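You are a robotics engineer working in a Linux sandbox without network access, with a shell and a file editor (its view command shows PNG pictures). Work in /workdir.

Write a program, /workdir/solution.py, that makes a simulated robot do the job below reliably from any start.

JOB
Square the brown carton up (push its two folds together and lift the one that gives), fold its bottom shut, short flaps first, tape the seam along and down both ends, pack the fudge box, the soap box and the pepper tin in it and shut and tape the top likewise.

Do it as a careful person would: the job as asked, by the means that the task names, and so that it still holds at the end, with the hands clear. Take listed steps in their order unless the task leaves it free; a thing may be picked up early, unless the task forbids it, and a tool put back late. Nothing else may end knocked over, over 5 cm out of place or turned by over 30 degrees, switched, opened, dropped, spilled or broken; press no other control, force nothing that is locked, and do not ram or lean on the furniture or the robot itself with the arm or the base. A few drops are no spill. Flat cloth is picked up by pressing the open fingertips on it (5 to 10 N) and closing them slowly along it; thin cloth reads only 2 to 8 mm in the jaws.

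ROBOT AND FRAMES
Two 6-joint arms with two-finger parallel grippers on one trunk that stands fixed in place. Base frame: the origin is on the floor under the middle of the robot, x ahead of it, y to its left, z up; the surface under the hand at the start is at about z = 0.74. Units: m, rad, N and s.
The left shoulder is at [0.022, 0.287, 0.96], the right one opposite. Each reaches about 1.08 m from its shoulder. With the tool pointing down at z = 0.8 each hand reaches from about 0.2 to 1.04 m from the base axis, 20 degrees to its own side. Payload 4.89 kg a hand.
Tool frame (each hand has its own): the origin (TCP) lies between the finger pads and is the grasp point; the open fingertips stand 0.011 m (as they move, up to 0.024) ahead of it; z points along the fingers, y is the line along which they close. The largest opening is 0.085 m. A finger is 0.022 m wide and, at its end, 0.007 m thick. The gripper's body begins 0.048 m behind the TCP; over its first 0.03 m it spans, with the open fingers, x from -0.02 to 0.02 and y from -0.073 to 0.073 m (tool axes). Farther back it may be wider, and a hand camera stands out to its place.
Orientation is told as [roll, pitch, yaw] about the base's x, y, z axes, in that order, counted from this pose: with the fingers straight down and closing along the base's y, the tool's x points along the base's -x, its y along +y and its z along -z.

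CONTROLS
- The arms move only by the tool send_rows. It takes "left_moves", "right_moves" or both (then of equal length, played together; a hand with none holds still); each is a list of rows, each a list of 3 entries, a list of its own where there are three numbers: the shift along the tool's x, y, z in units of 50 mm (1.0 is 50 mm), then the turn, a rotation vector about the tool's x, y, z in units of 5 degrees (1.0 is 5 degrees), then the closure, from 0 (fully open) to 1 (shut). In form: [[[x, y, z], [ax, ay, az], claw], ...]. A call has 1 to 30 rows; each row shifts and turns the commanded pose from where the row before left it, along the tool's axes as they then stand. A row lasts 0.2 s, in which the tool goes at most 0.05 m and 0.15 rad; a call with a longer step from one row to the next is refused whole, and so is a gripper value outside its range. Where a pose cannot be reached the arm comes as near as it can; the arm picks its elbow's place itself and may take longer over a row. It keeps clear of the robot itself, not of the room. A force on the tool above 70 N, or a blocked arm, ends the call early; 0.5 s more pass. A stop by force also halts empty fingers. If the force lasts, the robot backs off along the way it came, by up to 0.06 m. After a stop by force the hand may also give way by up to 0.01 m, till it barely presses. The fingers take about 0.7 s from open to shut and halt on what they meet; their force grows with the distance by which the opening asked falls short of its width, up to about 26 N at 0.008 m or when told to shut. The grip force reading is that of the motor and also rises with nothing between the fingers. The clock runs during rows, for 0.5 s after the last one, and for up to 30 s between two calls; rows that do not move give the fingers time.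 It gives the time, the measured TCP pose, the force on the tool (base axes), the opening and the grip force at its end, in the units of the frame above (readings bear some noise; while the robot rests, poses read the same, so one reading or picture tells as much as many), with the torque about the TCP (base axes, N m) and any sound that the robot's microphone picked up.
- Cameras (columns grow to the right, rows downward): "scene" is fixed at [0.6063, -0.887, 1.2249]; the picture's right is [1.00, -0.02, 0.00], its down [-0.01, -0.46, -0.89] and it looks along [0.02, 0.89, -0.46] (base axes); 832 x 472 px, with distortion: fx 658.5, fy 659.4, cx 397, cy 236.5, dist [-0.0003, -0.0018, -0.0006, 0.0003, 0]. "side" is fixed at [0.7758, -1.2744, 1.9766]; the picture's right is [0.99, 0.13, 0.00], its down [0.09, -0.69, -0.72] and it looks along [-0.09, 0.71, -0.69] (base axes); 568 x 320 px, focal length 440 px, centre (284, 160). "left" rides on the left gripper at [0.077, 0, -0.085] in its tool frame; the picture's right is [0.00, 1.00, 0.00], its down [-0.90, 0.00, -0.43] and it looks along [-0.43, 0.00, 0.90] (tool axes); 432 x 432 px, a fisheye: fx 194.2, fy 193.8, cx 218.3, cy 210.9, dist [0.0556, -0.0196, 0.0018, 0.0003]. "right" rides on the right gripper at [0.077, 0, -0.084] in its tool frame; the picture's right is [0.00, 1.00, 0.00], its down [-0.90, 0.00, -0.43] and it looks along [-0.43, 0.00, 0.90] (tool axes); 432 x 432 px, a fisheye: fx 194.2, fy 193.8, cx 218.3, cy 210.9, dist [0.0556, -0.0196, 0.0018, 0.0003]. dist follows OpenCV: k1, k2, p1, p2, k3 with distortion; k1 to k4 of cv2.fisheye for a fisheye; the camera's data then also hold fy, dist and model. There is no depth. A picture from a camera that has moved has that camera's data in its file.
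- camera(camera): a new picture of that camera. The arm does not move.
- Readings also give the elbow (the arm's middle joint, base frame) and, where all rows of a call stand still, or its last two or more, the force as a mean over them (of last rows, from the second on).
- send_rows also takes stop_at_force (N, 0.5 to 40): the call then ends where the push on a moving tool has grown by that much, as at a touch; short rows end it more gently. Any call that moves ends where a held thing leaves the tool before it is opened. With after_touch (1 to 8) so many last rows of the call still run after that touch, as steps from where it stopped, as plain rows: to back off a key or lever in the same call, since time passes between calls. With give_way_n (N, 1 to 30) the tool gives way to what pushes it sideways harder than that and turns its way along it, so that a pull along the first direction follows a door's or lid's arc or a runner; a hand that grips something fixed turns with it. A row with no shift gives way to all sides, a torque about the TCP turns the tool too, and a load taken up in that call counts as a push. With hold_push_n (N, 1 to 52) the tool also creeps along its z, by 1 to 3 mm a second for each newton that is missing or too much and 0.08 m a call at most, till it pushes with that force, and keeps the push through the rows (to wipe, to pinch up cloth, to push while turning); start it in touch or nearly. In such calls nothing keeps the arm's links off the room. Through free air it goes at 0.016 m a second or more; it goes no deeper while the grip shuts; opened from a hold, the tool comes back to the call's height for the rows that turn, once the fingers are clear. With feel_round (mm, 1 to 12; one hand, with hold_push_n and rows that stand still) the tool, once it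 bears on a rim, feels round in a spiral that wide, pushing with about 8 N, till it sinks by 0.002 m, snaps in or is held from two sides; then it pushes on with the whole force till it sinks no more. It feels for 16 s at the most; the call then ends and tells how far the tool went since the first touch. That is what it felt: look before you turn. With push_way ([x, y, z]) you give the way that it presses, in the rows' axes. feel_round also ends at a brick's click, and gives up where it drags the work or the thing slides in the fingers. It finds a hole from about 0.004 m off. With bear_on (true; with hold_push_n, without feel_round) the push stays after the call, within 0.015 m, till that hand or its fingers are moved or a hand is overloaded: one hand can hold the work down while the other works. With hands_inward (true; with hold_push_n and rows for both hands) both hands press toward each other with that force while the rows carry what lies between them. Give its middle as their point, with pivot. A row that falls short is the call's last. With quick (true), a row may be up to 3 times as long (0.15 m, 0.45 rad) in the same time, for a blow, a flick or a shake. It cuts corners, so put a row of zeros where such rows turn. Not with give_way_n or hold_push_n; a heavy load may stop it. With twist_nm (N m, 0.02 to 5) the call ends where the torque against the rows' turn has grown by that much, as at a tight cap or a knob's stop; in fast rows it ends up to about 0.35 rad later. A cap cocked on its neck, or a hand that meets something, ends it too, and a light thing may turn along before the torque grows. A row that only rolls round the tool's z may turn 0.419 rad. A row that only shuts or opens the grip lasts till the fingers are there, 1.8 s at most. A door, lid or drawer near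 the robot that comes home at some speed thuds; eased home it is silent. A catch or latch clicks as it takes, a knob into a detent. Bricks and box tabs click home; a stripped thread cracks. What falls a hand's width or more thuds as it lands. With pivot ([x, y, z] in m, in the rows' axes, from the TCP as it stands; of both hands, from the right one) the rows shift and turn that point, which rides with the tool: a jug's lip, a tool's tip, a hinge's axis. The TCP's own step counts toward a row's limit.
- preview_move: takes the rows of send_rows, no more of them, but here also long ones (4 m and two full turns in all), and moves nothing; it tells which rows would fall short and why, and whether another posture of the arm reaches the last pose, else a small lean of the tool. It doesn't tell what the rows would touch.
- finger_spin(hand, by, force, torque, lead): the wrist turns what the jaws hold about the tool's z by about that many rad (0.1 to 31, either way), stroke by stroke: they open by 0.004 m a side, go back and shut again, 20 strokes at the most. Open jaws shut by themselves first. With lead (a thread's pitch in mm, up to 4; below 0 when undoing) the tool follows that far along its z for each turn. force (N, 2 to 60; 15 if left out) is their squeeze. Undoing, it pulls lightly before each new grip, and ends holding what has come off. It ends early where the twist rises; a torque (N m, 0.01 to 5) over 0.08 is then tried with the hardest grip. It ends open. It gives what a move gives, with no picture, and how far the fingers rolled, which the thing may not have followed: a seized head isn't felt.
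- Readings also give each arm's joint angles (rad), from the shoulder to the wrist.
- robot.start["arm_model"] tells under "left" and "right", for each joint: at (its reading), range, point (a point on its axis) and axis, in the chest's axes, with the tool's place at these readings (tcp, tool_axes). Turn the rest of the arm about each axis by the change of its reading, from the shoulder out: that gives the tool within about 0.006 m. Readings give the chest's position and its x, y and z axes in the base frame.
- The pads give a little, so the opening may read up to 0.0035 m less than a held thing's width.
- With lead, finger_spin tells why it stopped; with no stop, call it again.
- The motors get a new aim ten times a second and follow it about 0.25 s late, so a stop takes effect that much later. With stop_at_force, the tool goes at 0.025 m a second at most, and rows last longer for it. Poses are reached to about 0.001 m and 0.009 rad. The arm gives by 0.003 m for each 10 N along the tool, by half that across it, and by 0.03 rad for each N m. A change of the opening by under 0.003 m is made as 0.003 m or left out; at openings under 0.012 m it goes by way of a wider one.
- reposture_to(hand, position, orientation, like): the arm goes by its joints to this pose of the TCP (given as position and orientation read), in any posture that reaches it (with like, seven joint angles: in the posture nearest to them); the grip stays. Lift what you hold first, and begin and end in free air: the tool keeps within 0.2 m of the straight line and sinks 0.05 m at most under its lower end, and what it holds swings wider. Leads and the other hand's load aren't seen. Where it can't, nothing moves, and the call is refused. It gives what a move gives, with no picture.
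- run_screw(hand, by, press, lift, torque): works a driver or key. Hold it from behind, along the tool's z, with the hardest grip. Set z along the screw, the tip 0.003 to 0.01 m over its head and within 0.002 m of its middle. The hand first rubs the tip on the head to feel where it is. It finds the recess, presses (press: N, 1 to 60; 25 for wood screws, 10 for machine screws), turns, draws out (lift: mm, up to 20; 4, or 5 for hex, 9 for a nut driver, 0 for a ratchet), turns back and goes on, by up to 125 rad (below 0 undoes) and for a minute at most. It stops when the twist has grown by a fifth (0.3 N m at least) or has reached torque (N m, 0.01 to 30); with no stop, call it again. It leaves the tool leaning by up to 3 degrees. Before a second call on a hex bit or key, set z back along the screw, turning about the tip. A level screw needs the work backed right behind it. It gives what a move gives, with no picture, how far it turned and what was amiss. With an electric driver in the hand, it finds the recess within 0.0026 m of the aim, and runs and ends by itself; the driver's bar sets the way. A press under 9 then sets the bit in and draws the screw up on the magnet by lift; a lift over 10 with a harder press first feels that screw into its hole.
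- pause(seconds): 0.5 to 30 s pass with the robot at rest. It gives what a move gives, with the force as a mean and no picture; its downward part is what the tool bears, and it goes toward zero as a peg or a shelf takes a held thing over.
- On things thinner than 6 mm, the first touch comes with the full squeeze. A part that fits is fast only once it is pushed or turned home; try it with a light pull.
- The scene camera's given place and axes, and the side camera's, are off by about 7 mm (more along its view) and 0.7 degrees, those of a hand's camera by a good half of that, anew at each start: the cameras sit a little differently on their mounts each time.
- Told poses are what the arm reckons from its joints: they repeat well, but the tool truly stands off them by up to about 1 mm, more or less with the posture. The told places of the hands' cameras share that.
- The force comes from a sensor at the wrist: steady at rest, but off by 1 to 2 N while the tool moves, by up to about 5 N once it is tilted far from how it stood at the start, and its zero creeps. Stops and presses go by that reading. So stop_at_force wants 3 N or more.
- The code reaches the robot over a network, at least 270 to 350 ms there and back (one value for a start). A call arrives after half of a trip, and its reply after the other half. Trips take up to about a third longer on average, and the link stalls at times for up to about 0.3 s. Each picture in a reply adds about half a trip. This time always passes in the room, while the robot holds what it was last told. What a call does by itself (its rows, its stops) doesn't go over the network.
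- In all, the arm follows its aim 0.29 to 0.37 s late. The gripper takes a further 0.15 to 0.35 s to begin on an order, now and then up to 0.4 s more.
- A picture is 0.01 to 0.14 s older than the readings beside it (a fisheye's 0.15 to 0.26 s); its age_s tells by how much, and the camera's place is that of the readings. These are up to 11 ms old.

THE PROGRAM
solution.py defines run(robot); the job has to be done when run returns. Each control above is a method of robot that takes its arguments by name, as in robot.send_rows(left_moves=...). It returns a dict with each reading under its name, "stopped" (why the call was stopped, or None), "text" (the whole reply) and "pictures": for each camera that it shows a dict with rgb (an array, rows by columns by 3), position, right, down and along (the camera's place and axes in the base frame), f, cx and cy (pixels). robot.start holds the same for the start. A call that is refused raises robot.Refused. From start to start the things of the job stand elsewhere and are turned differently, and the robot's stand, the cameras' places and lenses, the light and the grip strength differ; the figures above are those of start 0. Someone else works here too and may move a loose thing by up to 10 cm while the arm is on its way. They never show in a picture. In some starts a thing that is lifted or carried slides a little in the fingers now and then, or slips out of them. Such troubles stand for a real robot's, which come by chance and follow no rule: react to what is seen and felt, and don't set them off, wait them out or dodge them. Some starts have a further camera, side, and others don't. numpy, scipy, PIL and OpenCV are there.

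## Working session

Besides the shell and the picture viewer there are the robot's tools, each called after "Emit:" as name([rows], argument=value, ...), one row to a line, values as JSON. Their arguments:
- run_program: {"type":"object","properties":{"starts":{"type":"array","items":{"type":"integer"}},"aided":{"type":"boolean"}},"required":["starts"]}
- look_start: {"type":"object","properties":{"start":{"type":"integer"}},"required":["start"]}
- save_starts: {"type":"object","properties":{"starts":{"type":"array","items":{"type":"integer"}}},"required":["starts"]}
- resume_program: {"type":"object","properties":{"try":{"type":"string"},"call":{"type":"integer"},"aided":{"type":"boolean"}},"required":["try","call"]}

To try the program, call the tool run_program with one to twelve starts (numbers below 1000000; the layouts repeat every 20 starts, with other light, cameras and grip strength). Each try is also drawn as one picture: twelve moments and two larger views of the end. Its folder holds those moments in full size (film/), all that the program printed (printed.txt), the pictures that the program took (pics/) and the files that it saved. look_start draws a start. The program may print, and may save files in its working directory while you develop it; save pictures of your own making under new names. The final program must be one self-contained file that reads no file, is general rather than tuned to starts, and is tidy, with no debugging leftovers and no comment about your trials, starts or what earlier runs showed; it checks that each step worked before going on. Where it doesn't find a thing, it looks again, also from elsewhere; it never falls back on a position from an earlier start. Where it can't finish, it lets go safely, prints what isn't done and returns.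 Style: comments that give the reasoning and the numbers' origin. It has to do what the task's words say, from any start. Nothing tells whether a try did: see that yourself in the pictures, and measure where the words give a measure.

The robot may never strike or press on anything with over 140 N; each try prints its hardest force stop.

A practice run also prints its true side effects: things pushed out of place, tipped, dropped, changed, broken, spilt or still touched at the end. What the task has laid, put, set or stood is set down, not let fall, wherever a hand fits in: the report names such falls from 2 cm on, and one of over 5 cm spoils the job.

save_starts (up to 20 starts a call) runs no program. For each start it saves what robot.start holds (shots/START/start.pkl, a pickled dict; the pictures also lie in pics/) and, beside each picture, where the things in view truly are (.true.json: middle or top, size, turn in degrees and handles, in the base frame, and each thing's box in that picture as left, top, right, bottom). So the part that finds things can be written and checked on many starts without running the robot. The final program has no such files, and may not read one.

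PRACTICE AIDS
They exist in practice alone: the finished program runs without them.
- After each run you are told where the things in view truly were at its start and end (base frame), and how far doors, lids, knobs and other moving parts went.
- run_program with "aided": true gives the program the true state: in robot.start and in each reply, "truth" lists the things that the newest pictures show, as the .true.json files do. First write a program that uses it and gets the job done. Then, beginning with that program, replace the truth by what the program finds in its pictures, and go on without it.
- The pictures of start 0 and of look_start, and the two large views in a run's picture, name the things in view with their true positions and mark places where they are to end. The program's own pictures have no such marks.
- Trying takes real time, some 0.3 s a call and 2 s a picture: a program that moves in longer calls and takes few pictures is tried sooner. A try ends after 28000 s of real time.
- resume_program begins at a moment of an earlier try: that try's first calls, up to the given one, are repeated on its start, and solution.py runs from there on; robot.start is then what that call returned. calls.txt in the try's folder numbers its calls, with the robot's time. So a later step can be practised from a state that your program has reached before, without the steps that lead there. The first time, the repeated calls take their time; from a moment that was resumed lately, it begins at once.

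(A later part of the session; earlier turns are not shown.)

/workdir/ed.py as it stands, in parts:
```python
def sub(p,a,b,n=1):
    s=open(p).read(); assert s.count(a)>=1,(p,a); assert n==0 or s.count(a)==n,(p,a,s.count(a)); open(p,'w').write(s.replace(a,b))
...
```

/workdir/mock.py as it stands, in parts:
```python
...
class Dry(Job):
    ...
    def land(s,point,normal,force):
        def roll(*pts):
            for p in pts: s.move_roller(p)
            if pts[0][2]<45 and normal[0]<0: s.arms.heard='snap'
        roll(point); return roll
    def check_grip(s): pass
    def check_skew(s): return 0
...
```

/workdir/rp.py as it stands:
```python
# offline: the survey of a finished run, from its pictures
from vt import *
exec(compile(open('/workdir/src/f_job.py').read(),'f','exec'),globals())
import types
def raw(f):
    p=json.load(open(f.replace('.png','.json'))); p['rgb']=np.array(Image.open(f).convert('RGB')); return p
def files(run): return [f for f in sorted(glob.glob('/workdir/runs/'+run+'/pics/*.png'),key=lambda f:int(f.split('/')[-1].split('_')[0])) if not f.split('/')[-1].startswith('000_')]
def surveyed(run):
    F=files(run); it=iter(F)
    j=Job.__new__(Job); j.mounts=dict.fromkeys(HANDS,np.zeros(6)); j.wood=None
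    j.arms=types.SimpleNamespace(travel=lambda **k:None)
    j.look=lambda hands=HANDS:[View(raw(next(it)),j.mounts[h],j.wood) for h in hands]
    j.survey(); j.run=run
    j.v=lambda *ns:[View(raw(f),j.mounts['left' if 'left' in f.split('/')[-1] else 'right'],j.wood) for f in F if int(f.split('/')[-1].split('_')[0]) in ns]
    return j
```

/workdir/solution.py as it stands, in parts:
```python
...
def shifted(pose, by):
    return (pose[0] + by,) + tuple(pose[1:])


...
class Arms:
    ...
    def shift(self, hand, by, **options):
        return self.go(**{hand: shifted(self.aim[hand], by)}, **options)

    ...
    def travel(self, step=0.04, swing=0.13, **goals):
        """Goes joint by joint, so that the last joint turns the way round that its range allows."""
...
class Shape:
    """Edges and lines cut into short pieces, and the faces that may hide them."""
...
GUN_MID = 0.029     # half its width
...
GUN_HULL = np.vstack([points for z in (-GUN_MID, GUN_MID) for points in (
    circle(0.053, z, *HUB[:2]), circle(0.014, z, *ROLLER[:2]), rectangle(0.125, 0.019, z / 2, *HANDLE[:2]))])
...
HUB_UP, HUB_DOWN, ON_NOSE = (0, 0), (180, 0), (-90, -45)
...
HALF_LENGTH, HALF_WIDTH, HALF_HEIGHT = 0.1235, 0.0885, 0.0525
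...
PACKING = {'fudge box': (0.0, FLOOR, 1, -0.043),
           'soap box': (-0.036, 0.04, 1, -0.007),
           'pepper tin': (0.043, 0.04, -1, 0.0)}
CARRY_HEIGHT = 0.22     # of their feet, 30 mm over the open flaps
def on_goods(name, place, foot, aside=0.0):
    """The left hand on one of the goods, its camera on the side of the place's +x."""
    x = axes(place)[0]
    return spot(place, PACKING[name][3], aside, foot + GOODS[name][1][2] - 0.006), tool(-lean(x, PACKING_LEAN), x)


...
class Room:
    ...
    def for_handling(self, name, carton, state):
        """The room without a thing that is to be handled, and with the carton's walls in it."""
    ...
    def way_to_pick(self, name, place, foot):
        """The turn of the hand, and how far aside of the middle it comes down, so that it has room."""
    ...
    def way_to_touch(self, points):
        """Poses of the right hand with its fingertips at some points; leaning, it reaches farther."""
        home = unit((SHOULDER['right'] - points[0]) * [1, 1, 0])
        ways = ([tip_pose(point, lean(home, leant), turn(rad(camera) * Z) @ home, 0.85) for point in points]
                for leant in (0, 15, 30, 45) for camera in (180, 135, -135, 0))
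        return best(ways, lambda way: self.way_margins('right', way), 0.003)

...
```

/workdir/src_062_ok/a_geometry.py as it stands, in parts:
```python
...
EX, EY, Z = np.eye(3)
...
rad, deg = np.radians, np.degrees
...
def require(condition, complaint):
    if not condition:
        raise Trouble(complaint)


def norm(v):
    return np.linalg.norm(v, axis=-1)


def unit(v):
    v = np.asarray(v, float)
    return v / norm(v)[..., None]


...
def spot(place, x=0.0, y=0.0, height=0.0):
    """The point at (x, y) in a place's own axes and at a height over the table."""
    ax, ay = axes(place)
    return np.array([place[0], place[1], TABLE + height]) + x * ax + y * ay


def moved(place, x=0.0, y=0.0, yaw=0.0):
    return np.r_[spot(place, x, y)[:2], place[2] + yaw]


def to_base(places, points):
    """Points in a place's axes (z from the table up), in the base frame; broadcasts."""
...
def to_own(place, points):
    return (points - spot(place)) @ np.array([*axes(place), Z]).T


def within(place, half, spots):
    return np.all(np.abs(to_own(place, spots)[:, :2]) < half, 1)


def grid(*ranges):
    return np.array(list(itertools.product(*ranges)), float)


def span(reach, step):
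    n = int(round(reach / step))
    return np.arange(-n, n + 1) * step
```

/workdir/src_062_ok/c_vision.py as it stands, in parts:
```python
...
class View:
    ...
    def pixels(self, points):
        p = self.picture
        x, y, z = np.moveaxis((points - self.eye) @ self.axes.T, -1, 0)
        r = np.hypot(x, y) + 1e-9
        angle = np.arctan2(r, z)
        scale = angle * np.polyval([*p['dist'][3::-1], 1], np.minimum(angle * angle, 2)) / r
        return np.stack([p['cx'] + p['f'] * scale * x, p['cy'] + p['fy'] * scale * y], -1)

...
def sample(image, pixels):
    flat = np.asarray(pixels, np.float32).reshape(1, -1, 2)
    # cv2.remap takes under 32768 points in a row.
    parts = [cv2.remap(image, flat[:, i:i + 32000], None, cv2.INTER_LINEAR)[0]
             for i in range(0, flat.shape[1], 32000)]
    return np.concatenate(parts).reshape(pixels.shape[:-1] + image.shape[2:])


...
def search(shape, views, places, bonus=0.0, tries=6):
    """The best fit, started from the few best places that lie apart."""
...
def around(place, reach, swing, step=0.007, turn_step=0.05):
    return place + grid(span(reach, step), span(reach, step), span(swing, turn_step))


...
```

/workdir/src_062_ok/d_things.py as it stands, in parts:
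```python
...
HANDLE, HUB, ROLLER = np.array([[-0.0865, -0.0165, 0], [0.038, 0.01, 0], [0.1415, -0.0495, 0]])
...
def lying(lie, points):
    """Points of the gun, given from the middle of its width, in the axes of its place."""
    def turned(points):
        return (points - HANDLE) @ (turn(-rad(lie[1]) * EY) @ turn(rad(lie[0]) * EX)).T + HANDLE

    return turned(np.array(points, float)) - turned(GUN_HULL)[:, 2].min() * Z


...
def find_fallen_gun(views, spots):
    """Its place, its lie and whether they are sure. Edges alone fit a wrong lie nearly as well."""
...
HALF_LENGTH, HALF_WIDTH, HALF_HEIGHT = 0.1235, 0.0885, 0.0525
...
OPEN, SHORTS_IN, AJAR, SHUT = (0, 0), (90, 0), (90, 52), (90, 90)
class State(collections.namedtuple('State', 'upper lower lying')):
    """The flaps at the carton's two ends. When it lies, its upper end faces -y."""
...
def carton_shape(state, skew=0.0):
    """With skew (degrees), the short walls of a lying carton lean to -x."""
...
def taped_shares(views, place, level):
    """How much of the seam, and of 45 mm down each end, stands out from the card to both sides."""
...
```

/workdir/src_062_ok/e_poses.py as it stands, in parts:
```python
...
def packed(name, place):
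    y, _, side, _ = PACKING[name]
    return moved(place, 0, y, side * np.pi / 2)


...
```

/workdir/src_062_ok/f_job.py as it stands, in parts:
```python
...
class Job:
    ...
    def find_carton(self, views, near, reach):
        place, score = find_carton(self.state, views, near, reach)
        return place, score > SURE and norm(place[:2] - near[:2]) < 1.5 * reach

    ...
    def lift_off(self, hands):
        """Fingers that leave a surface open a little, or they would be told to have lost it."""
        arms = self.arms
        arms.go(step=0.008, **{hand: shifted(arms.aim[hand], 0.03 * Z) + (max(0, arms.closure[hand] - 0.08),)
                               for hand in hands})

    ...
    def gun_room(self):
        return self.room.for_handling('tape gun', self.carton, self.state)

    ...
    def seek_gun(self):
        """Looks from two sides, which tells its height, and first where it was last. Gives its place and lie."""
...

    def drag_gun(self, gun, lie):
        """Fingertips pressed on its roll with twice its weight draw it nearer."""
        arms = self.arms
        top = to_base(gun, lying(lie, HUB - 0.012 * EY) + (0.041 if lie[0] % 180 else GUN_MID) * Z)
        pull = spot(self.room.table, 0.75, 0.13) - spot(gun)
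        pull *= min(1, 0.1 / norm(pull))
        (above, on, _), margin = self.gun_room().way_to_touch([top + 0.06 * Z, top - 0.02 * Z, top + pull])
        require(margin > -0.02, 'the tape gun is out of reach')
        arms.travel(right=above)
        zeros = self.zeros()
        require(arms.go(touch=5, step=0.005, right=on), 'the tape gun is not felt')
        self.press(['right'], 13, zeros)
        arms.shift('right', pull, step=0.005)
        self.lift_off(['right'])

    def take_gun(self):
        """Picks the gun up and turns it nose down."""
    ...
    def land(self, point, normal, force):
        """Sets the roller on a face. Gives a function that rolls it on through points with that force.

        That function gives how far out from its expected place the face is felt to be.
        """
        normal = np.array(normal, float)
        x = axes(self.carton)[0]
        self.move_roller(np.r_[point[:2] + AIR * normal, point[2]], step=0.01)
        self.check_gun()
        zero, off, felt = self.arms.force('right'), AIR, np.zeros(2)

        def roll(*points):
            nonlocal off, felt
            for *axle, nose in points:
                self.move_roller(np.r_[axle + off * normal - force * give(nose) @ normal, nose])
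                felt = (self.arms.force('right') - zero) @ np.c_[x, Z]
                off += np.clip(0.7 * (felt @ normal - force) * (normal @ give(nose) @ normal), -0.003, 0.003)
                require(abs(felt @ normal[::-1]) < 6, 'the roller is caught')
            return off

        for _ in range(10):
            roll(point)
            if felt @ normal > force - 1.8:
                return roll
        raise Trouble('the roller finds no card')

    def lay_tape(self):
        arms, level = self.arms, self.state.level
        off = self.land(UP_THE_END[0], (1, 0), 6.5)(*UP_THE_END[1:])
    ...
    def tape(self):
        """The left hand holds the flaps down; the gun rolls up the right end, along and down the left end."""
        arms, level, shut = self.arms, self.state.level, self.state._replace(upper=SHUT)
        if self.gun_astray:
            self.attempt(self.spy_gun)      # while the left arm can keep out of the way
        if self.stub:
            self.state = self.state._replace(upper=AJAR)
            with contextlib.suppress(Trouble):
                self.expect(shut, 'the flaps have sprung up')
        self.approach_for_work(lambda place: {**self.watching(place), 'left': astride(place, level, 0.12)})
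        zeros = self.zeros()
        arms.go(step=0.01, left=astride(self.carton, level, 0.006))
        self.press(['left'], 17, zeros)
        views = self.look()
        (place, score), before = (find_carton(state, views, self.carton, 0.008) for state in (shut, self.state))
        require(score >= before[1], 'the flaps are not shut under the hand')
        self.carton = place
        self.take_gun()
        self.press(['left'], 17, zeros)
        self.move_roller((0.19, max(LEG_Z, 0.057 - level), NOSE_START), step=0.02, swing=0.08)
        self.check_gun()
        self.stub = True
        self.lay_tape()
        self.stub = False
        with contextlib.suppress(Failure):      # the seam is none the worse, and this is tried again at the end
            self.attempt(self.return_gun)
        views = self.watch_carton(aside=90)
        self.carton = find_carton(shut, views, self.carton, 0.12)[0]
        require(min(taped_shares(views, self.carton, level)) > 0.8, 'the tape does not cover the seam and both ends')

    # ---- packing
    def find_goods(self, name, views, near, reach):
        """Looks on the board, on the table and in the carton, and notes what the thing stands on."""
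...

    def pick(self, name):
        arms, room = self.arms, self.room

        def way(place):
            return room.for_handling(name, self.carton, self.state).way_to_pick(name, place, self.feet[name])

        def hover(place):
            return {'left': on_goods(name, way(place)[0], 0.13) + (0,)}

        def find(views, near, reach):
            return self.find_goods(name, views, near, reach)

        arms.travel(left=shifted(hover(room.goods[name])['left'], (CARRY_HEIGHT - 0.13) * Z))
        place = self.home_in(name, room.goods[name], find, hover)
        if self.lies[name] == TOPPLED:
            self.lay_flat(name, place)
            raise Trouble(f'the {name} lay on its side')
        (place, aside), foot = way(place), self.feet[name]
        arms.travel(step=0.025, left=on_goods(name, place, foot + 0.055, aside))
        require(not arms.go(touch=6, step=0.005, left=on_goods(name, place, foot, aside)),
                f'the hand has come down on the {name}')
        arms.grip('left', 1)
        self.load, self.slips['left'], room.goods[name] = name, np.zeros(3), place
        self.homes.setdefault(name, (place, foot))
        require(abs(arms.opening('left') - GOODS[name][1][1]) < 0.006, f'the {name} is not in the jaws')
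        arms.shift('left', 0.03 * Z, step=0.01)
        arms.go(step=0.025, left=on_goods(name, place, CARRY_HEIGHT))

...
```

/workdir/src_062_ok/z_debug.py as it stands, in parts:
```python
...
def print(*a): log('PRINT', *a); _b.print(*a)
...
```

View /workdir/v/d.png

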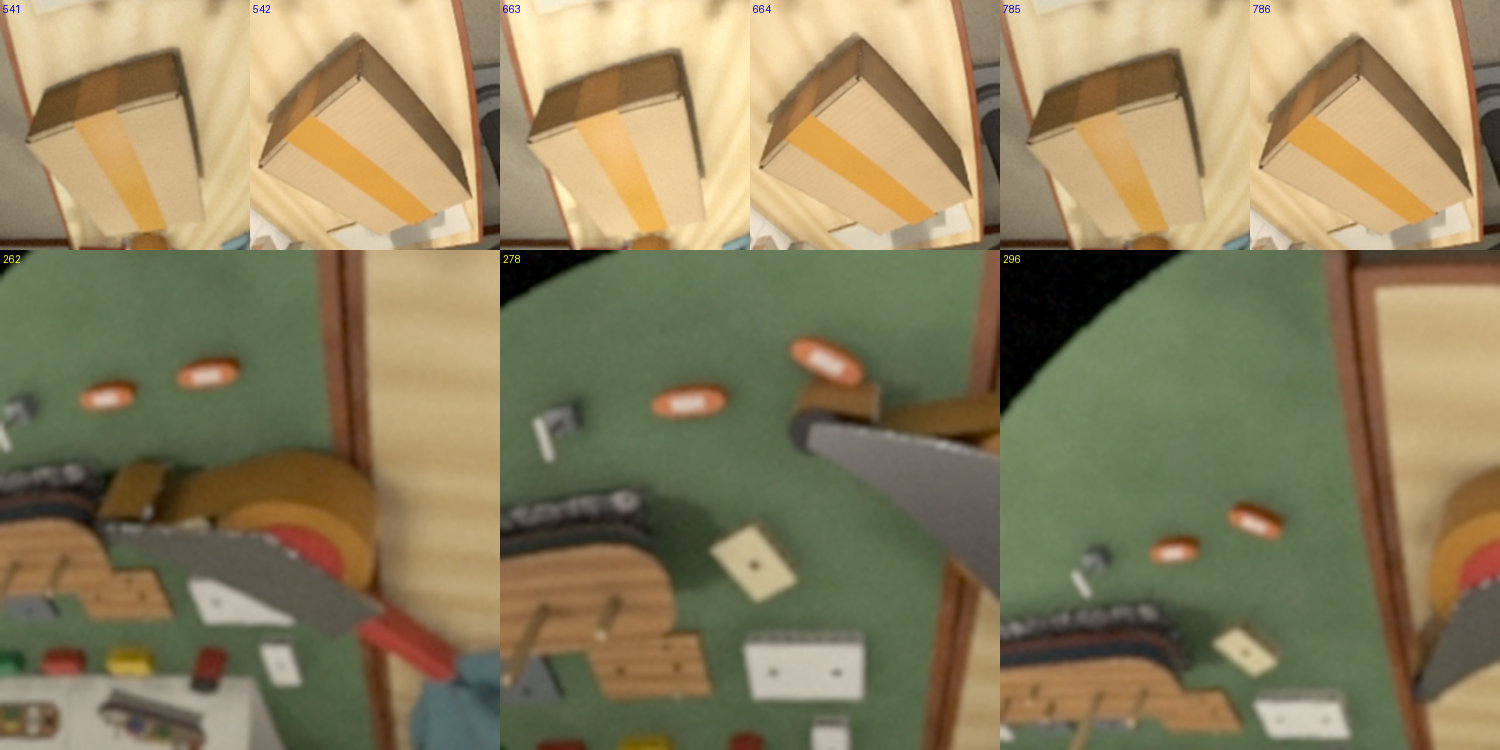

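```bash
cd /workdir; sed -n 493,543p src/f_job.py; grep -n "TABLE_RIM =\|^TABLE_\|TABLE_LENGTH =" -A2 src/*.py | head; sed -n 243,247p src/e_poses.py; grep -n "^def packed" -A6 src/e_poses.py; grep -n "^HUB\|^GUN_MID\|^def lying" -A3 src/*.py | cut -c1-170; grep -n "^def around" -A8 src/*.py
cat > q1.py <<'E'
from rp import *
j=surveyed('063_start809'); j.homes={'pepper tin':0,'soap box':0}; j.feet={}; j.lies={}; j.state=State(SHUT,OPEN,False)
print(State._fields, j.room.table)
for st in (State(SHUT,OPEN,False),State(OPEN,SHUT,False)):
    print(st.upper, find_carton(st,j.v(423,424),np.array([.62,-.08,rad(-27)]),.12))
j.state=max((State(SHUT,OPEN,False),State(OPEN,SHUT,False)),key=lambda st:find_carton(st,j.v(423,424),np.array([.62,-.08,rad(-27)]),.12)[1])
j.carton=find_carton(j.state,j.v(423,424),np.array([.62,-.08,rad(-27)]),.12)[0]
j.room.goods={}
for n in (423,430):
    name='pepper tin'; goal=packed(name,j.carton); p,s=j.find_goods(name,j.v(n),goal,.04); print(n,s,j.lies,j.feet,to_own(goal,spot(p)),p,goal)
for ns in((461,462),(465,466),(469,470)):
    t=time.time(); print(ns,search(carton_shape(j.state),j.v(*ns),around(j.carton,.2,np.pi/2,.012,.09)),time.time()-t)
E
timeout 100 python3 q1.py
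```

```text
    def seek_gun(self):
        """Looks from two sides, which tells its height, and first where it was last. Gives its place and lie."""
        room = self.room
        for near in (room.gun, *(moved(room.table, x, 0.15) for x in (0.85, 0.6, 0.3))):
            views = []
            for aside in (40, -50, 90, -5):
                if len(views) < 2:
                    with contextlib.suppress(Trouble):
                        self.arms.travel(**room.watching(spot(near, 0, 0, 0.04), ['right'], aside))
                        views += self.look(['right'])
            require(views, 'the tape gun cannot be looked for')
            gun, lie, sure = find_fallen_gun(views, around(near, 0.25, 0, 0.006))
            if sure:
                room.gun = gun
                return gun, lie
        raise Trouble('the tape gun is not found')

    def recover_gun(self):
        """Lays a fallen gun hub up and within reach again, with a look after each step."""
        self.free_hands()
        for _ in range(8):
            gun, lie = self.seek_gun()
            room = self.gun_room()
            place = room.place_to_raise_gun(gun) if lie == HUB_UP else room.place_to_right_gun(gun, lie)
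            can_grip = lie != ON_NOSE and room.way_to_move_gun(gun, place)[1] > -0.005
            if lie == HUB_UP and can_grip:
                return
            if lie != HUB_UP and norm(wrap(place - gun) * [1, 1, 0.1]) < 0.01:
                self.right_gun(place, lie)
            elif can_grip:
                self.move_gun(gun, place)
            else:
                self.drag_gun(gun, lie)
        raise Trouble('the tape gun cannot be laid hub up')

    def right_gun(self, gun, lie):
        arms = self.arms
        if lie == HUB_DOWN:
            self.reach_for_gun(gun, GUN_GRIP)
            self.grip_gun(GUN_GRIP)
            arms.go(step=0.012, swing=0.09, right=list(onto_nose(gun)))
            arms.shift('right', -GUN_LOW * Z, touch=4, step=0.002)
            self.release_gun()
            arms.shift('right', 0.1 * Z)        # past the raised handle
        else:
            above, beside, beyond = self.gun_room().way_to_touch(tipping(gun, lie)[0])[0]
            arms.travel(right=above)
            require(not arms.go(touch=6, step=0.005, right=beside), 'the hand has come down on the tape gun')
            arms.go(touch=15, step=0.005, right=beyond)
            arms.shift('right', 0.08 * Z)

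src/d_things.py:10:TABLE_RIM = Shape([([0, 0, 0], [0.92, 0, 0]), ([0, 0, 0], [0, 0.42, 0]),
src/d_things.py-11-                   ([0.925, 0, 0], [0.925, 0.3, 0])], piece=0.04)
src/d_things.py-12-
FLOOR, PACKING_LEAN = 0.004, 15
PACKING = {'fudge box': (0.0, FLOOR, 1, -0.043),
           'soap box': (-0.036, 0.04, 1, -0.007),
           'pepper tin': (0.043, 0.04, -1, 0.0)}
CARRY_HEIGHT = 0.22     # of their feet, 30 mm over the open flaps
266:def packed(name, place):
267-    y, _, side, _ = PACKING[name]
268-    return moved(place, 0, y, side * np.pi / 2)
269-
270-
271-# ------------------------------------------------------------------ planning
272-
src/d_things.py:26:GUN_MID = 0.029     # half its width
src/d_things.py-27-HANDLE, HUB, ROLLER = np.array([[-0.0865, -0.0165, 0], [0.038, 0.01, 0], [0.1415, -0.0495, 0]])
src/d_things.py-28-GUN = Shape(ring(rectangle(0.125, 0.019, 0.044, *HANDLE[:2])) * 2 + ring(circle(0.037, 0.054, *HUB[:2]))
src/d_things.py-29-            + ring(circle(0.053, 0.053, *HUB[:2])) + ring(circle(0.012, 0.054, *ROLLER[:2])[::2]))
--
src/d_things.py:35:HUB_UP, HUB_DOWN, ON_NOSE = (0, 0), (180, 0), (-90, -45)
src/d_things.py-36-LIES = HUB_UP, HUB_DOWN, ON_NOSE, (-90, 21.6), (90, 7.4)       # the last two rest on the handle's end
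src/d_things.py-37-
src/d_things.py-38-
src/d_things.py:39:def lying(lie, points):
src/d_things.py-40-    """Points of the gun, given from the middle of its width, in the axes of its place."""
src/d_things.py-41-    def turned(points):
src/d_things.py-42-        return (points - HANDLE) @ (turn(-rad(lie[1]) * EY) @ turn(rad(lie[0]) * EX)).T + HANDLE
src/c_vision.py:226:def around(place, reach, swing, step=0.007, turn_step=0.05):
src/c_vision.py-227-    return place + grid(span(reach, step), span(reach, step), span(swing, turn_step))
src/c_vision.py-228-
src/c_vision.py-229-
src/c_vision.py-230-def calibrate(views):
src/c_vision.py-231-    """How one hand's camera truly sits, from its pictures at different turns of the wrist.
src/c_vision.py-232-
src/c_vision.py-233-    The pictures are drawn as maps of one level plane. A corner has to lie at the same
src/c_vision.py-234-    place in all of them, but for the parallax of its own height.
('upper', 'lower', 'lying') [ 0.195  0.108 -0.786]
(90, 90) (array([ 0.619, -0.095, -0.462]), np.float64(0.4942024523246728))
(0, 0) (array([ 0.618, -0.094, -0.457]), np.float64(0.4451257880906161))
423 True {'pepper tin': 0} {'pepper tin': np.float64(0.04)} [-0.01  -0.009  0.   ] [ 0.634 -0.044 -2.033] [ 0.638 -0.057 -2.033]
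430 True {'pepper tin': 0} {'pepper tin': np.float64(0.04)} [-0.009 -0.009  0.   ] [ 0.634 -0.044 -2.033] [ 0.638 -0.057 -2.033]
(461, 462) (array([ 0.787, -0.002, -0.8  ]), np.float64(0.3396697285636418)) 1.1626884937286377
(465, 466) (array([ 0.533, -0.06 , -1.747]), np.float64(0.5864587971111794)) 1.2520668506622314
(469, 470) (array([ 0.786, -0.002, -0.81 ]), np.float64(0.3230447853379037)) 1.2235088348388672
```

```bash
cd /workdir; sed -n 1,14p ed.py; grep -n "^def within" -A5 src/*.py; grep -n "^def to_own" -A4 src/a_geometry.py; sed -n 6,11p src/d_things.py; sed -n 39,47p src/d_things.py; grep -n "def way_to_touch" -A16 src/e_poses.py; grep -n "0\.925\|0\.92\b" src/*.py | cut -c1-170
cat > q2.py <<'E'
from rp import *
j=surveyed('063_start804'); st=State(SHUT,SHUT,False)
def shares(views, place, level):
    seam = grid(span(0.112, 0.008), [0], [level + HALF_HEIGHT])
    legs = [grid([s * HALF_LENGTH], [0], level + HALF_HEIGHT - np.arange(0.01, 0.046, 0.005)) for s in (-1, 1)]
    for points, normal in zip([seam] + legs, (Z, -EX, EX)):
      for view in views:
        f=unit(to_own(place, view.eye) - points.mean(0)) @ normal
        if f<.2: continue
        across = points[:, None] + np.outer([-0.045, 0.045, -0.006, 0.006], EY)
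        colour = sample(view.soft, view.pixels(to_base(place, across)))
        marks = np.array([colour[..., 0] - colour[..., 2], colour[..., 0]])
        print('  ',normal,round(f,2),np.round((marks[..., 2:].min(-1) - marks[..., :2].mean(-1)).max(0),2)[::1+(len(points)>10)])
for ns in((541,542),(785,786)):
    v=j.v(*ns); c,s=find_carton(st,v,np.array([.652,-.145,rad(-25)]),.12); print(ns,c,s,list(taped_shares(v,c,st.level))); shares(v,c,st.level)
j=surveyed('063_start818'); print('home',to_own(j.room.table,spot(j.room.gun)))
for ns in((262,265),(278,281),(296,299)):
    g,lie,s=find_fallen_gun(j.v(*ns),around(moved(j.room.table,.85,.25),.25,0,.006)); print(ns,g,lie,s,to_own(j.room.table,to_base(g,lying(lie,np.array([ROLLER,HUB,HANDLE-.0625*EX])))).round(3).tolist())
E
timeout 120 python3 q2.py
```

```text
def sub(p,a,b,n=1):
    s=open(p).read(); assert s.count(a)>=1,(p,a); assert n==0 or s.count(a)==n,(p,a,s.count(a)); open(p,'w').write(s.replace(a,b))
def cut(p,a,b,new):
    "replace from the start of a up to the start of b (None: the end)"
    s=open(p).read(); i=s.index(a); j=s.index(b,i+1) if b else len(s); open(p,'w').write(s[:i]+new+s[j:])
A,B,C,D,E,F,ZD=['/workdir/src/'+f for f in('a_geometry.py','b_motion.py','c_vision.py','d_things.py','e_poses.py','f_job.py','z_debug.py')]
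src/a_geometry.py:103:def within(place, half, spots):
src/a_geometry.py-104-    return np.all(np.abs(to_own(place, spots)[:, :2]) < half, 1)
src/a_geometry.py-105-
src/a_geometry.py-106-
src/a_geometry.py-107-def grid(*ranges):
src/a_geometry.py-108-    return np.array(list(itertools.product(*ranges)), float)
99:def to_own(place, points):
100-    return (points - spot(place)) @ np.array([*axes(place), Z]).T
101-
102-
103-def within(place, half, spots):
# The least score at which a thing counts as found. Right fits score 0.45 to 0.7.
SURE, SURE_FLAT = 0.4, 0.35

# The table's place is its near left corner: x along the near edge, y towards the wall.
TABLE_RIM = Shape([([0, 0, 0], [0.92, 0, 0]), ([0, 0, 0], [0, 0.42, 0]),
                   ([0.925, 0, 0], [0.925, 0.3, 0])], piece=0.04)
def lying(lie, points):
    """Points of the gun, given from the middle of its width, in the axes of its place."""
    def turned(points):
        return (points - HANDLE) @ (turn(-rad(lie[1]) * EY) @ turn(rad(lie[0]) * EX)).T + HANDLE

    return turned(np.array(points, float)) - turned(GUN_HULL)[:, 2].min() * Z


def prism(lower, upper):
523:    def way_to_touch(self, points):
524-        """Poses of the right hand with its fingertips at some points; leaning, it reaches farther."""
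525-        home = unit((SHOULDER['right'] - points[0]) * [1, 1, 0])
526-        ways = ([tip_pose(point, lean(home, leant), turn(rad(camera) * Z) @ home, 0.85) for point in points]
527-                for leant in (0, 15, 30, 45) for camera in (180, 135, -135, 0))
528-        return best(ways, lambda way: self.way_margins('right', way), 0.003)
529-
530-    def place_for_gun(self, gun, margins, yaws, enough):
531-        """The nearest place on the table's right part that has enough room."""
532-        spots = grid(np.arange(0.7, 0.85, 0.02), [0.14, 0.18, 0.22], rad(yaws))
533-        places = np.c_[to_base(self.table, spots * [1, 1, 0])[:, :2], self.table[2] + spots[:, 2]]
534-        return best(np.vstack([gun, nearest_first(places, gun)]), margins, enough)[0]
535-
536-    def gun_margins(self, way):
537-        yield min(gap_to_blocks(gun_balls(pose), *self.carton) for pose in way)
538-        yield from self.way_margins('right', way)
539-
src/d_things.py:10:TABLE_RIM = Shape([([0, 0, 0], [0.92, 0, 0]), ([0, 0, 0], [0, 0.42, 0]),
src/d_things.py:11:                   ([0.925, 0, 0], [0.925, 0.3, 0])], piece=0.04)
src/d_things.py:73:    sides = [np.vstack([grid(near, [d], [0]), grid([d], left, [0]), grid([0.925 - d], left[:3], [0])])
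(541, 542) [ 0.65  -0.142 -0.441] 0.4839050964852019 [np.float64(1.0), np.float64(1.0), np.float64(1.0)]
   [0. 0. 1.] 0.63 [0.37 0.28 0.3  0.37 0.46 0.52 0.6  0.71 0.78 0.84 0.82 0.82 0.81 0.8  0.72]
   [0. 0. 1.] 0.64 [0.74 0.89 0.89 0.89 0.87 0.87 0.87 0.87 0.87 0.87 0.86 0.86 0.86 0.86 0.86]
   [-1. -0. -0.] 0.47 [0.27 0.23 0.23 0.23 0.24 0.26 0.26 0.26]
   [1. 0. 0.] 0.27 [0.55 0.44 0.3  0.27 0.27 0.27 0.27 0.26]
(785, 786) [ 0.651 -0.144 -0.433] 0.47218880204983044 [np.float64(1.0), np.float64(1.0), np.float64(1.0)]
   [0. 0. 1.] 0.63 [0.38 0.27 0.29 0.37 0.45 0.51 0.62 0.72 0.8  0.86 0.84 0.81 0.81 0.8  0.7 ]
   [0. 0. 1.] 0.65 [0.76 0.9  0.89 0.87 0.89 0.87 0.87 0.88 0.86 0.86 0.86 0.86 0.86 0.86 0.86]
   [-1. -0. -0.] 0.47 [0.24 0.21 0.23 0.24 0.25 0.27 0.28 0.28]
   [1. 0. 0.] 0.27 [0.51 0.39 0.27 0.25 0.26 0.26 0.25 0.25]
home [0.803 0.243 0.   ]
(262, 265) [ 1.115 -0.278 -1.559] (180, 0) True [[1.076, 0.242, 0.029], [0.961, 0.272, 0.029], [0.846, 0.422, 0.029]]
(278, 281) [ 1.029 -0.283 -1.646] (180, 0) True [[1.01, 0.168, 0.029], [0.898, 0.208, 0.029], [0.796, 0.367, 0.029]]
(296, 299) [ 0.88  -0.255 -0.242] (180, 0) True [[0.894, 0.266, 0.029], [0.836, 0.162, 0.029], [0.662, 0.088, 0.029]]
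```

```bash
cd /workdir; grep -n "^def search" -A26 src/c_vision.py; cat > q3.py <<'E'
from rp import *
j=surveyed('063_start804'); st=State(SHUT,SHUT,False); rng=np.random.default_rng(0)
for ns in((541,542),(663,664),(785,786)):
    v=j.v(*ns)
    for k in range(6):
        c0=np.array([.651,-.144,rad(-25)])+rng.normal(size=3)*[.004,.004,.02]
        c,s=find_carton(st,v,c0,.12); c2,s2=find_carton(st,v,c0,.012); print(ns,c,round(s,2),np.round(list(taped_shares(v,c,st.level)),2),'|',c2,round(s2,2),np.round(list(taped_shares(v,c2,st.level)),2))
E
timeout 120 python3 q3.py
```

```text
186:def search(shape, views, places, bonus=0.0, tries=6):
187-    """The best fit, started from the few best places that lie apart."""
188-    scores = rough_scores(shape, views, places) + bonus
189-    extra = np.broadcast_to(bonus, scores.shape)
190-    found = []
191-    for _ in range(min(tries, len(places))):
192-        i = np.argmax(scores)
193-        place, score = fit(shape, views, places[i])
194-        found.append((score + extra[i], place, score))
195-        scores[(norm(places[:, :2] - places[i, :2]) < 0.015) & (np.abs(places[:, 2] - places[i, 2]) < 0.1)] = -9
196-    return max(found, key=lambda f: f[0])[1:]
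197-
198-
199-# Colours are judged against the table's wood, which takes out the camera's cast.
200-COLOURS = {'brown': lambda r, b: (np.abs(r) < 0.15) & (np.abs(b) < 0.12),
201-           'red': lambda r, b: (r > 0.25) & (b > -0.1),
202-           'orange': lambda r, b: (r > 0.08) & (b < -0.2),
203-           'blue': lambda r, b: b - r > 0.58,
204-           'cream': lambda r, b: (r < 0.02) & (np.abs(b - r - 0.38) < 0.3),
205-           'pale': lambda r, b: (b > 0.1) & (r < 0) & (b - r < 0.7)}
206-
207-
208-def share(colour, views, places, points):
209-    """The share of a thing's points that have a colour, for each place that it may have."""
210-    points = to_base(np.asarray(places)[..., None, :], points)
211-    hits = count = 0
212-    for view in views:
(541, 542) [ 0.649 -0.144 -0.437] 0.45 [1. 1. 1.] | [ 0.649 -0.144 -0.437] 0.45 [1. 1. 1.]
(541, 542) [ 0.65  -0.142 -0.44 ] 0.49 [1. 1. 1.] | [ 0.65  -0.142 -0.44 ] 0.49 [1. 1. 1.]
(541, 542) [ 0.659 -0.147 -0.431] 0.47 [1.   1.   0.62] | [ 0.659 -0.147 -0.431] 0.47 [1.   1.   0.62]
(541, 542) [ 0.65  -0.143 -0.438] 0.48 [1. 1. 1.] | [ 0.65  -0.143 -0.438] 0.48 [1. 1. 1.]
(541, 542) [ 0.659 -0.147 -0.431] 0.47 [1.  1.  0.5] | [ 0.649 -0.144 -0.438] 0.46 [1. 1. 1.]
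(541, 542) [ 0.659 -0.147 -0.432] 0.47 [1.   1.   0.75] | [ 0.659 -0.147 -0.432] 0.47 [1.   1.   0.75]
(663, 664) [ 0.646 -0.141 -0.429] 0.46 [1. 1. 1.] | [ 0.646 -0.141 -0.429] 0.46 [1. 1. 1.]
(663, 664) [ 0.659 -0.147 -0.433] 0.48 [1.   1.   0.62] | [ 0.659 -0.147 -0.433] 0.48 [1.   1.   0.62]
(663, 664) [ 0.65  -0.143 -0.442] 0.46 [1. 1. 1.] | [ 0.65  -0.143 -0.442] 0.46 [1. 1. 1.]
(663, 664) [ 0.654 -0.144 -0.433] 0.49 [1. 1. 1.] | [ 0.654 -0.144 -0.433] 0.49 [1. 1. 1.]
(663, 664) [ 0.654 -0.145 -0.432] 0.46 [1. 1. 1.] | [ 0.654 -0.145 -0.432] 0.46 [1. 1. 1.]
(663, 664) [ 0.65  -0.144 -0.439] 0.46 [1. 1. 1.] | [ 0.65  -0.144 -0.439] 0.46 [1. 1. 1.]
(785, 786) [ 0.647 -0.142 -0.432] 0.47 [1. 1. 1.] | [ 0.647 -0.142 -0.432] 0.47 [1. 1. 1.]
(785, 786) [ 0.651 -0.143 -0.434] 0.49 [1. 1. 1.] | [ 0.651 -0.143 -0.434] 0.49 [1. 1. 1.]
(785, 786) [ 0.651 -0.143 -0.434] 0.49 [1. 1. 1.] | [ 0.651 -0.143 -0.434] 0.49 [1. 1. 1.]
(785, 786) [ 0.651 -0.144 -0.435] 0.49 [1. 1. 1.] | [ 0.651 -0.144 -0.435] 0.49 [1. 1. 1.]
(785, 786) [ 0.651 -0.143 -0.435] 0.5 [1. 1. 1.] | [ 0.651 -0.143 -0.435] 0.5 [1. 1. 1.]
(785, 786) [ 0.651 -0.144 -0.434] 0.5 [1. 1. 1.] | [ 0.651 -0.144 -0.434] 0.5 [1. 1. 1.]
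```

```bash
cd /workdir; cat > e2.py <<'E'
from ed import *
# tape check
sub(F,"""        require(min(taped_shares(views, self.carton, level)) > 0.8, 'the tape does not cover the seam and both ends')
""","""        # Lengthwise the fit may be 9 mm out, and an end that is seen at a slant is missed from 5 mm on.
        require(any(min(taped_shares(views, moved(self.carton, by), level)) > 0.8 for by in (0, -0.005, 0.005)),
                'the tape does not cover the seam and both ends')
""")
# re-picking in or beside the carton
sub(F,"""        def way(place):
            return room.for_handling(name, self.carton, self.state).way_to_pick(name, place, self.feet[name])

        def hover(place):
            return {'left': on_goods(name, way(place)[0], 0.13) + (0,)}
""","""        def way(place):
            if name == 'pepper tin' and self.feet[name] == PACKING[name][1]:
                return np.r_[place[:2], packed(name, self.carton)[2]], 0.0      # so the fingers pass the soap
            return room.for_handling(name, self.carton, self.state).way_to_pick(name, place, self.feet[name])

        def hover(place):
            # In the carton or close beside it, the open fingers have room to turn only above the flaps.
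            close = name in self.homes and within(self.carton, [HALF_LENGTH + 0.05, HALF_WIDTH + 0.05], spot(place)[None])
            return {'left': on_goods(name, way(place)[0], CARRY_HEIGHT if close else 0.13) + (0,)}
""")
sub(F,"""            close = name in self.homes and within(self.carton, [HALF_LENGTH + 0.05, HALF_WIDTH + 0.05], spot(place)[None])
            return {'left': on_goods(name, way(place)[0], CARRY_HEIGHT if close else 0.13) + (0,)}
""","""            close = within(self.carton, [HALF_LENGTH + 0.05, HALF_WIDTH + 0.05], spot(place)[None])[0]
            return {'left': on_goods(name, way(place)[0], CARRY_HEIGHT if close and handled else 0.13) + (0,)}
""")
sub(F,"""    def pick(self, name):
        arms, room = self.arms, self.room
""","""    def pick(self, name):
        arms, room, handled = self.arms, self.room, name in self.homes
""")
sub(F,"""        arms.travel(left=shifted(hover(room.goods[name])['left'], (CARRY_HEIGHT - 0.13) * Z))
""","""        arms.travel(left=on_goods(name, way(room.goods[name])[0], CARRY_HEIGHT) + (0,))
""")
sub(F,"""        (place, aside), foot = way(place), self.feet[name]
""","""        if handled:
            arms.travel(**hover(place))
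        (place, aside), foot = way(place), self.feet[name]
""")
# dragging the gun off the next table
sub(F,"""        for _ in range(8):
            gun, lie = self.seek_gun()
            room = self.gun_room()
""","""        for _ in range(10):
            gun, lie = self.seek_gun()
            room = self.gun_room()
            # Beyond the tables' bare rims stand small things, so the gun is first drawn nearly straight out of them.
            over = to_own(room.table, to_base(gun, lying(lie, GUN_HULL)))[:, 0].max() - TABLE_LENGTH
            if over > 0.03 and self.drag_gun(gun, lie, spot(room.table, -over, -over / 3) - spot(room.table)):
                continue
""")
sub(F,"""            else:
                self.drag_gun(gun, lie)
""","""            else:
                require(self.drag_gun(gun, lie, spot(room.table, 0.75, 0.13) - spot(gun)),
                        'the tape gun is out of reach')
""")
sub(F,'''    def drag_gun(self, gun, lie):
        """Fingertips pressed on its roll with twice its weight draw it nearer."""
''','''    def drag_gun(self, gun, lie, pull):
        """Fingertips pressed on its roll with twice its weight draw it by up to 0.1 m. Tells whether they reach it."""
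''')
sub(F,"""        pull = spot(self.room.table, 0.75, 0.13) - spot(gun)
        pull *= min(1, 0.1 / norm(pull))
""","""        pull = pull * min(1, 0.1 / norm(pull))
""")
sub(F,"""        require(margin > -0.02, 'the tape gun is out of reach')
        arms.travel(right=above)
        zeros""","""        if margin < -0.02:
            return False
        arms.travel(right=above)
        zeros""")
sub(F,"""        arms.shift('right', pull, step=0.005)
        self.lift_off(['right'])
""","""        arms.shift('right', pull, step=0.005)
        self.lift_off(['right'])
        return True
""")
sub(D,"""TABLE_RIM = Shape([([0, 0, 0], [0.92, 0, 0]), ([0, 0, 0], [0, 0.42, 0]),
                   ([0.925, 0, 0], [0.925, 0.3, 0])], piece=0.04)""","""TABLE_LENGTH = 0.925
TABLE_RIM = Shape([([0, 0, 0], [0.92, 0, 0]), ([0, 0, 0], [0, 0.42, 0]),
                   ([TABLE_LENGTH, 0, 0], [TABLE_LENGTH, 0.3, 0])], piece=0.04)""")
sub(D,"grid([0.925 - d]","grid([TABLE_LENGTH - d]")
sub('mock.py',"""s.arms.heard='snap'
""","""s.arms.heard='snap'
            return -0.002
""")
E
python3 e2.py && cat src/[a-f]_*.py > solution.py; python3 chk.py | grep -v "unused local\|undefined top"; awk 'length>120' solution.py; grep -n "self.feet\b" src/f_job.py | head -4; grep -n "drag_gun" src/*.py t2.py; grep -n "^def spot" -A5 src/a_geometry.py; sed -n 1,40p t2.py | cut -c1-220
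cat > q4.py <<'E'
from rp import *
j=surveyed('063_start818'); room=j.room.for_handling('tape gun',np.array([.62,-.04,rad(-25)]),State(SHUT,OPEN,False))
for gun,lie in ((np.array([1.115,-.278,-1.559]),(180,0)),(np.array([1.029,-.283,-1.646]),(180,0)),(np.array([.88,-.255,-.242]),(180,0)),(j.room.gun,HUB_UP)):
    over = to_own(room.table, to_base(gun, lying(lie, GUN_HULL)))[:, 0].max() - TABLE_LENGTH
    pull=spot(room.table, -over, -over / 3) - spot(room.table); pull = pull * min(1, 0.1 / norm(pull))
    top = to_base(gun, lying(lie, HUB - 0.012 * EY) + (0.041 if lie[0] % 180 else GUN_MID) * Z)
    print(round(over,3),pull,room.way_to_touch([top + 0.06 * Z, top - 0.02 * Z, top + pull])[1])
E
timeout 100 python3 q4.py; (timeout 200 python3 -u mock.py 9 & timeout 200 python3 -u mock.py 6 & wait) 2>&1 | tail -30
```

```text
unused run
14:        self.feet = dict.fromkeys(GOODS, BOARD)     # the height that each of the goods stands at
753:            self.room.goods[name], self.feet[name], self.lies[name] = place, foot, lie
765:        (above, grip, *tipped, away), margin = room.way_to_tip(name, (place, self.feet[name]), self.homes[name],
783:            if name == 'pepper tin' and self.feet[name] == PACKING[name][1]:
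src/f_job.py:518:            if over > 0.03 and self.drag_gun(gun, lie, spot(room.table, -over, -over / 3) - spot(room.table)):
src/f_job.py:529:                require(self.drag_gun(gun, lie, spot(room.table, 0.75, 0.13) - spot(gun)),
src/f_job.py:549:    def drag_gun(self, gun, lie, pull):
src/z_debug.py:95:for _n in ('survey', 'square_up', 'turn_over', 'move_carton', 'fold_short_flaps', 'fold_long_flaps', 'tape', 'take_gun', 'move_gun', 'right_gun', 'drag_gun', 'recover_gun', 'bend_again', 'put_gun_back', 'pack'): _step(_n)
80:def spot(place, x=0.0, y=0.0, height=0.0):
81-    """The point at (x, y) in a place's own axes and at a height over the table."""
82-    ax, ay = axes(place)
83-    return np.array([place[0], place[1], TABLE + height]) + x * ax + y * ay
84-
85-
from vt import *
exec(compile(open('/workdir/src/f_job.py').read(),'f','exec'),globals())
run,call,seed,N=sys.argv[1],sys.argv[2],int(sys.argv[3]),int(sys.argv[4])
S=pickle.load(open(f'runs/{run}/state_{call}.pkl','rb'))
r=Room.__new__(Room); r.__dict__.update(S['room'])
room=r.for_handling('tape gun',S['carton'],State(*S['state']))
rng=np.random.default_rng(seed); t0=time.time()
own=lambda g:'%.2f,%.2f,%.0f'%(*to_own(r.table,spot(g))[:2],deg(wrap(g[2]-r.table[2])))
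cases=[(0.932,0.075,-125),(0.79,0.148,-124),(0.79,0.148,-140)]*(seed==0)+[(rng.uniform(.72,.9),rng.uniform(.07,.25),rng.uniform(-180,180)) for _ in range(N)]
for x,y,yaw in cases:
    gun=np.r_[spot(r.table,x,y)[:2],r.table[2]+rad(yaw)]; lie=HUB_DOWN; path=[own(gun)]; ok=False
    for _ in range(12):
        place = room.place_to_raise_gun(gun) if lie == HUB_UP else room.place_to_right_gun(gun, lie)
        (grip,goal),m=room.way_to_move_gun(gun, place)
        can = lie != ON_NOSE and m > -0.005
        if lie == HUB_UP and can: ok=True; break
        if lie != HUB_UP and norm(wrap(place - gun) * [1, 1, 0.1]) < 0.01:
            if lie==HUB_DOWN: lie=ON_NOSE; gun=place+rng.normal(0,1,3)*[.004,.004,.08]; path.append('nose')
            else: gun=tipping(place,lie)[1]; lie=HUB_UP; path.append('tip')
        elif can: gun=goal+rng.normal(0,1,3)*[.003,.003,.03]; path.append('move')
        else:
            pull=spot(r.table,0.75,0.13)-spot(gun); pull*=min(1,.1/norm(pull)); gun=gun+pull*[1,1,0]+rng.normal(0,1,3)*[.003,.003,.05]; path.append('drag')
        path.append(own(gun))
    print(ok,len(path)//2,' '.join(path),'%.0fs'%(time.time()-t0),flush=True)
0.165 [-0.089  0.045  0.   ] 0.010873633541964451
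0.1 [-0.089  0.045  0.   ] 0.03886510821970292
-0.018 [ 0.017 -0.008  0.   ] 0.006909245923920482
-0.065 [ 0.061 -0.031  0.   ] 0.005823847145872563
 9 872s carries 4 cpu 9
 6 947s carries 6 cpu 19
```

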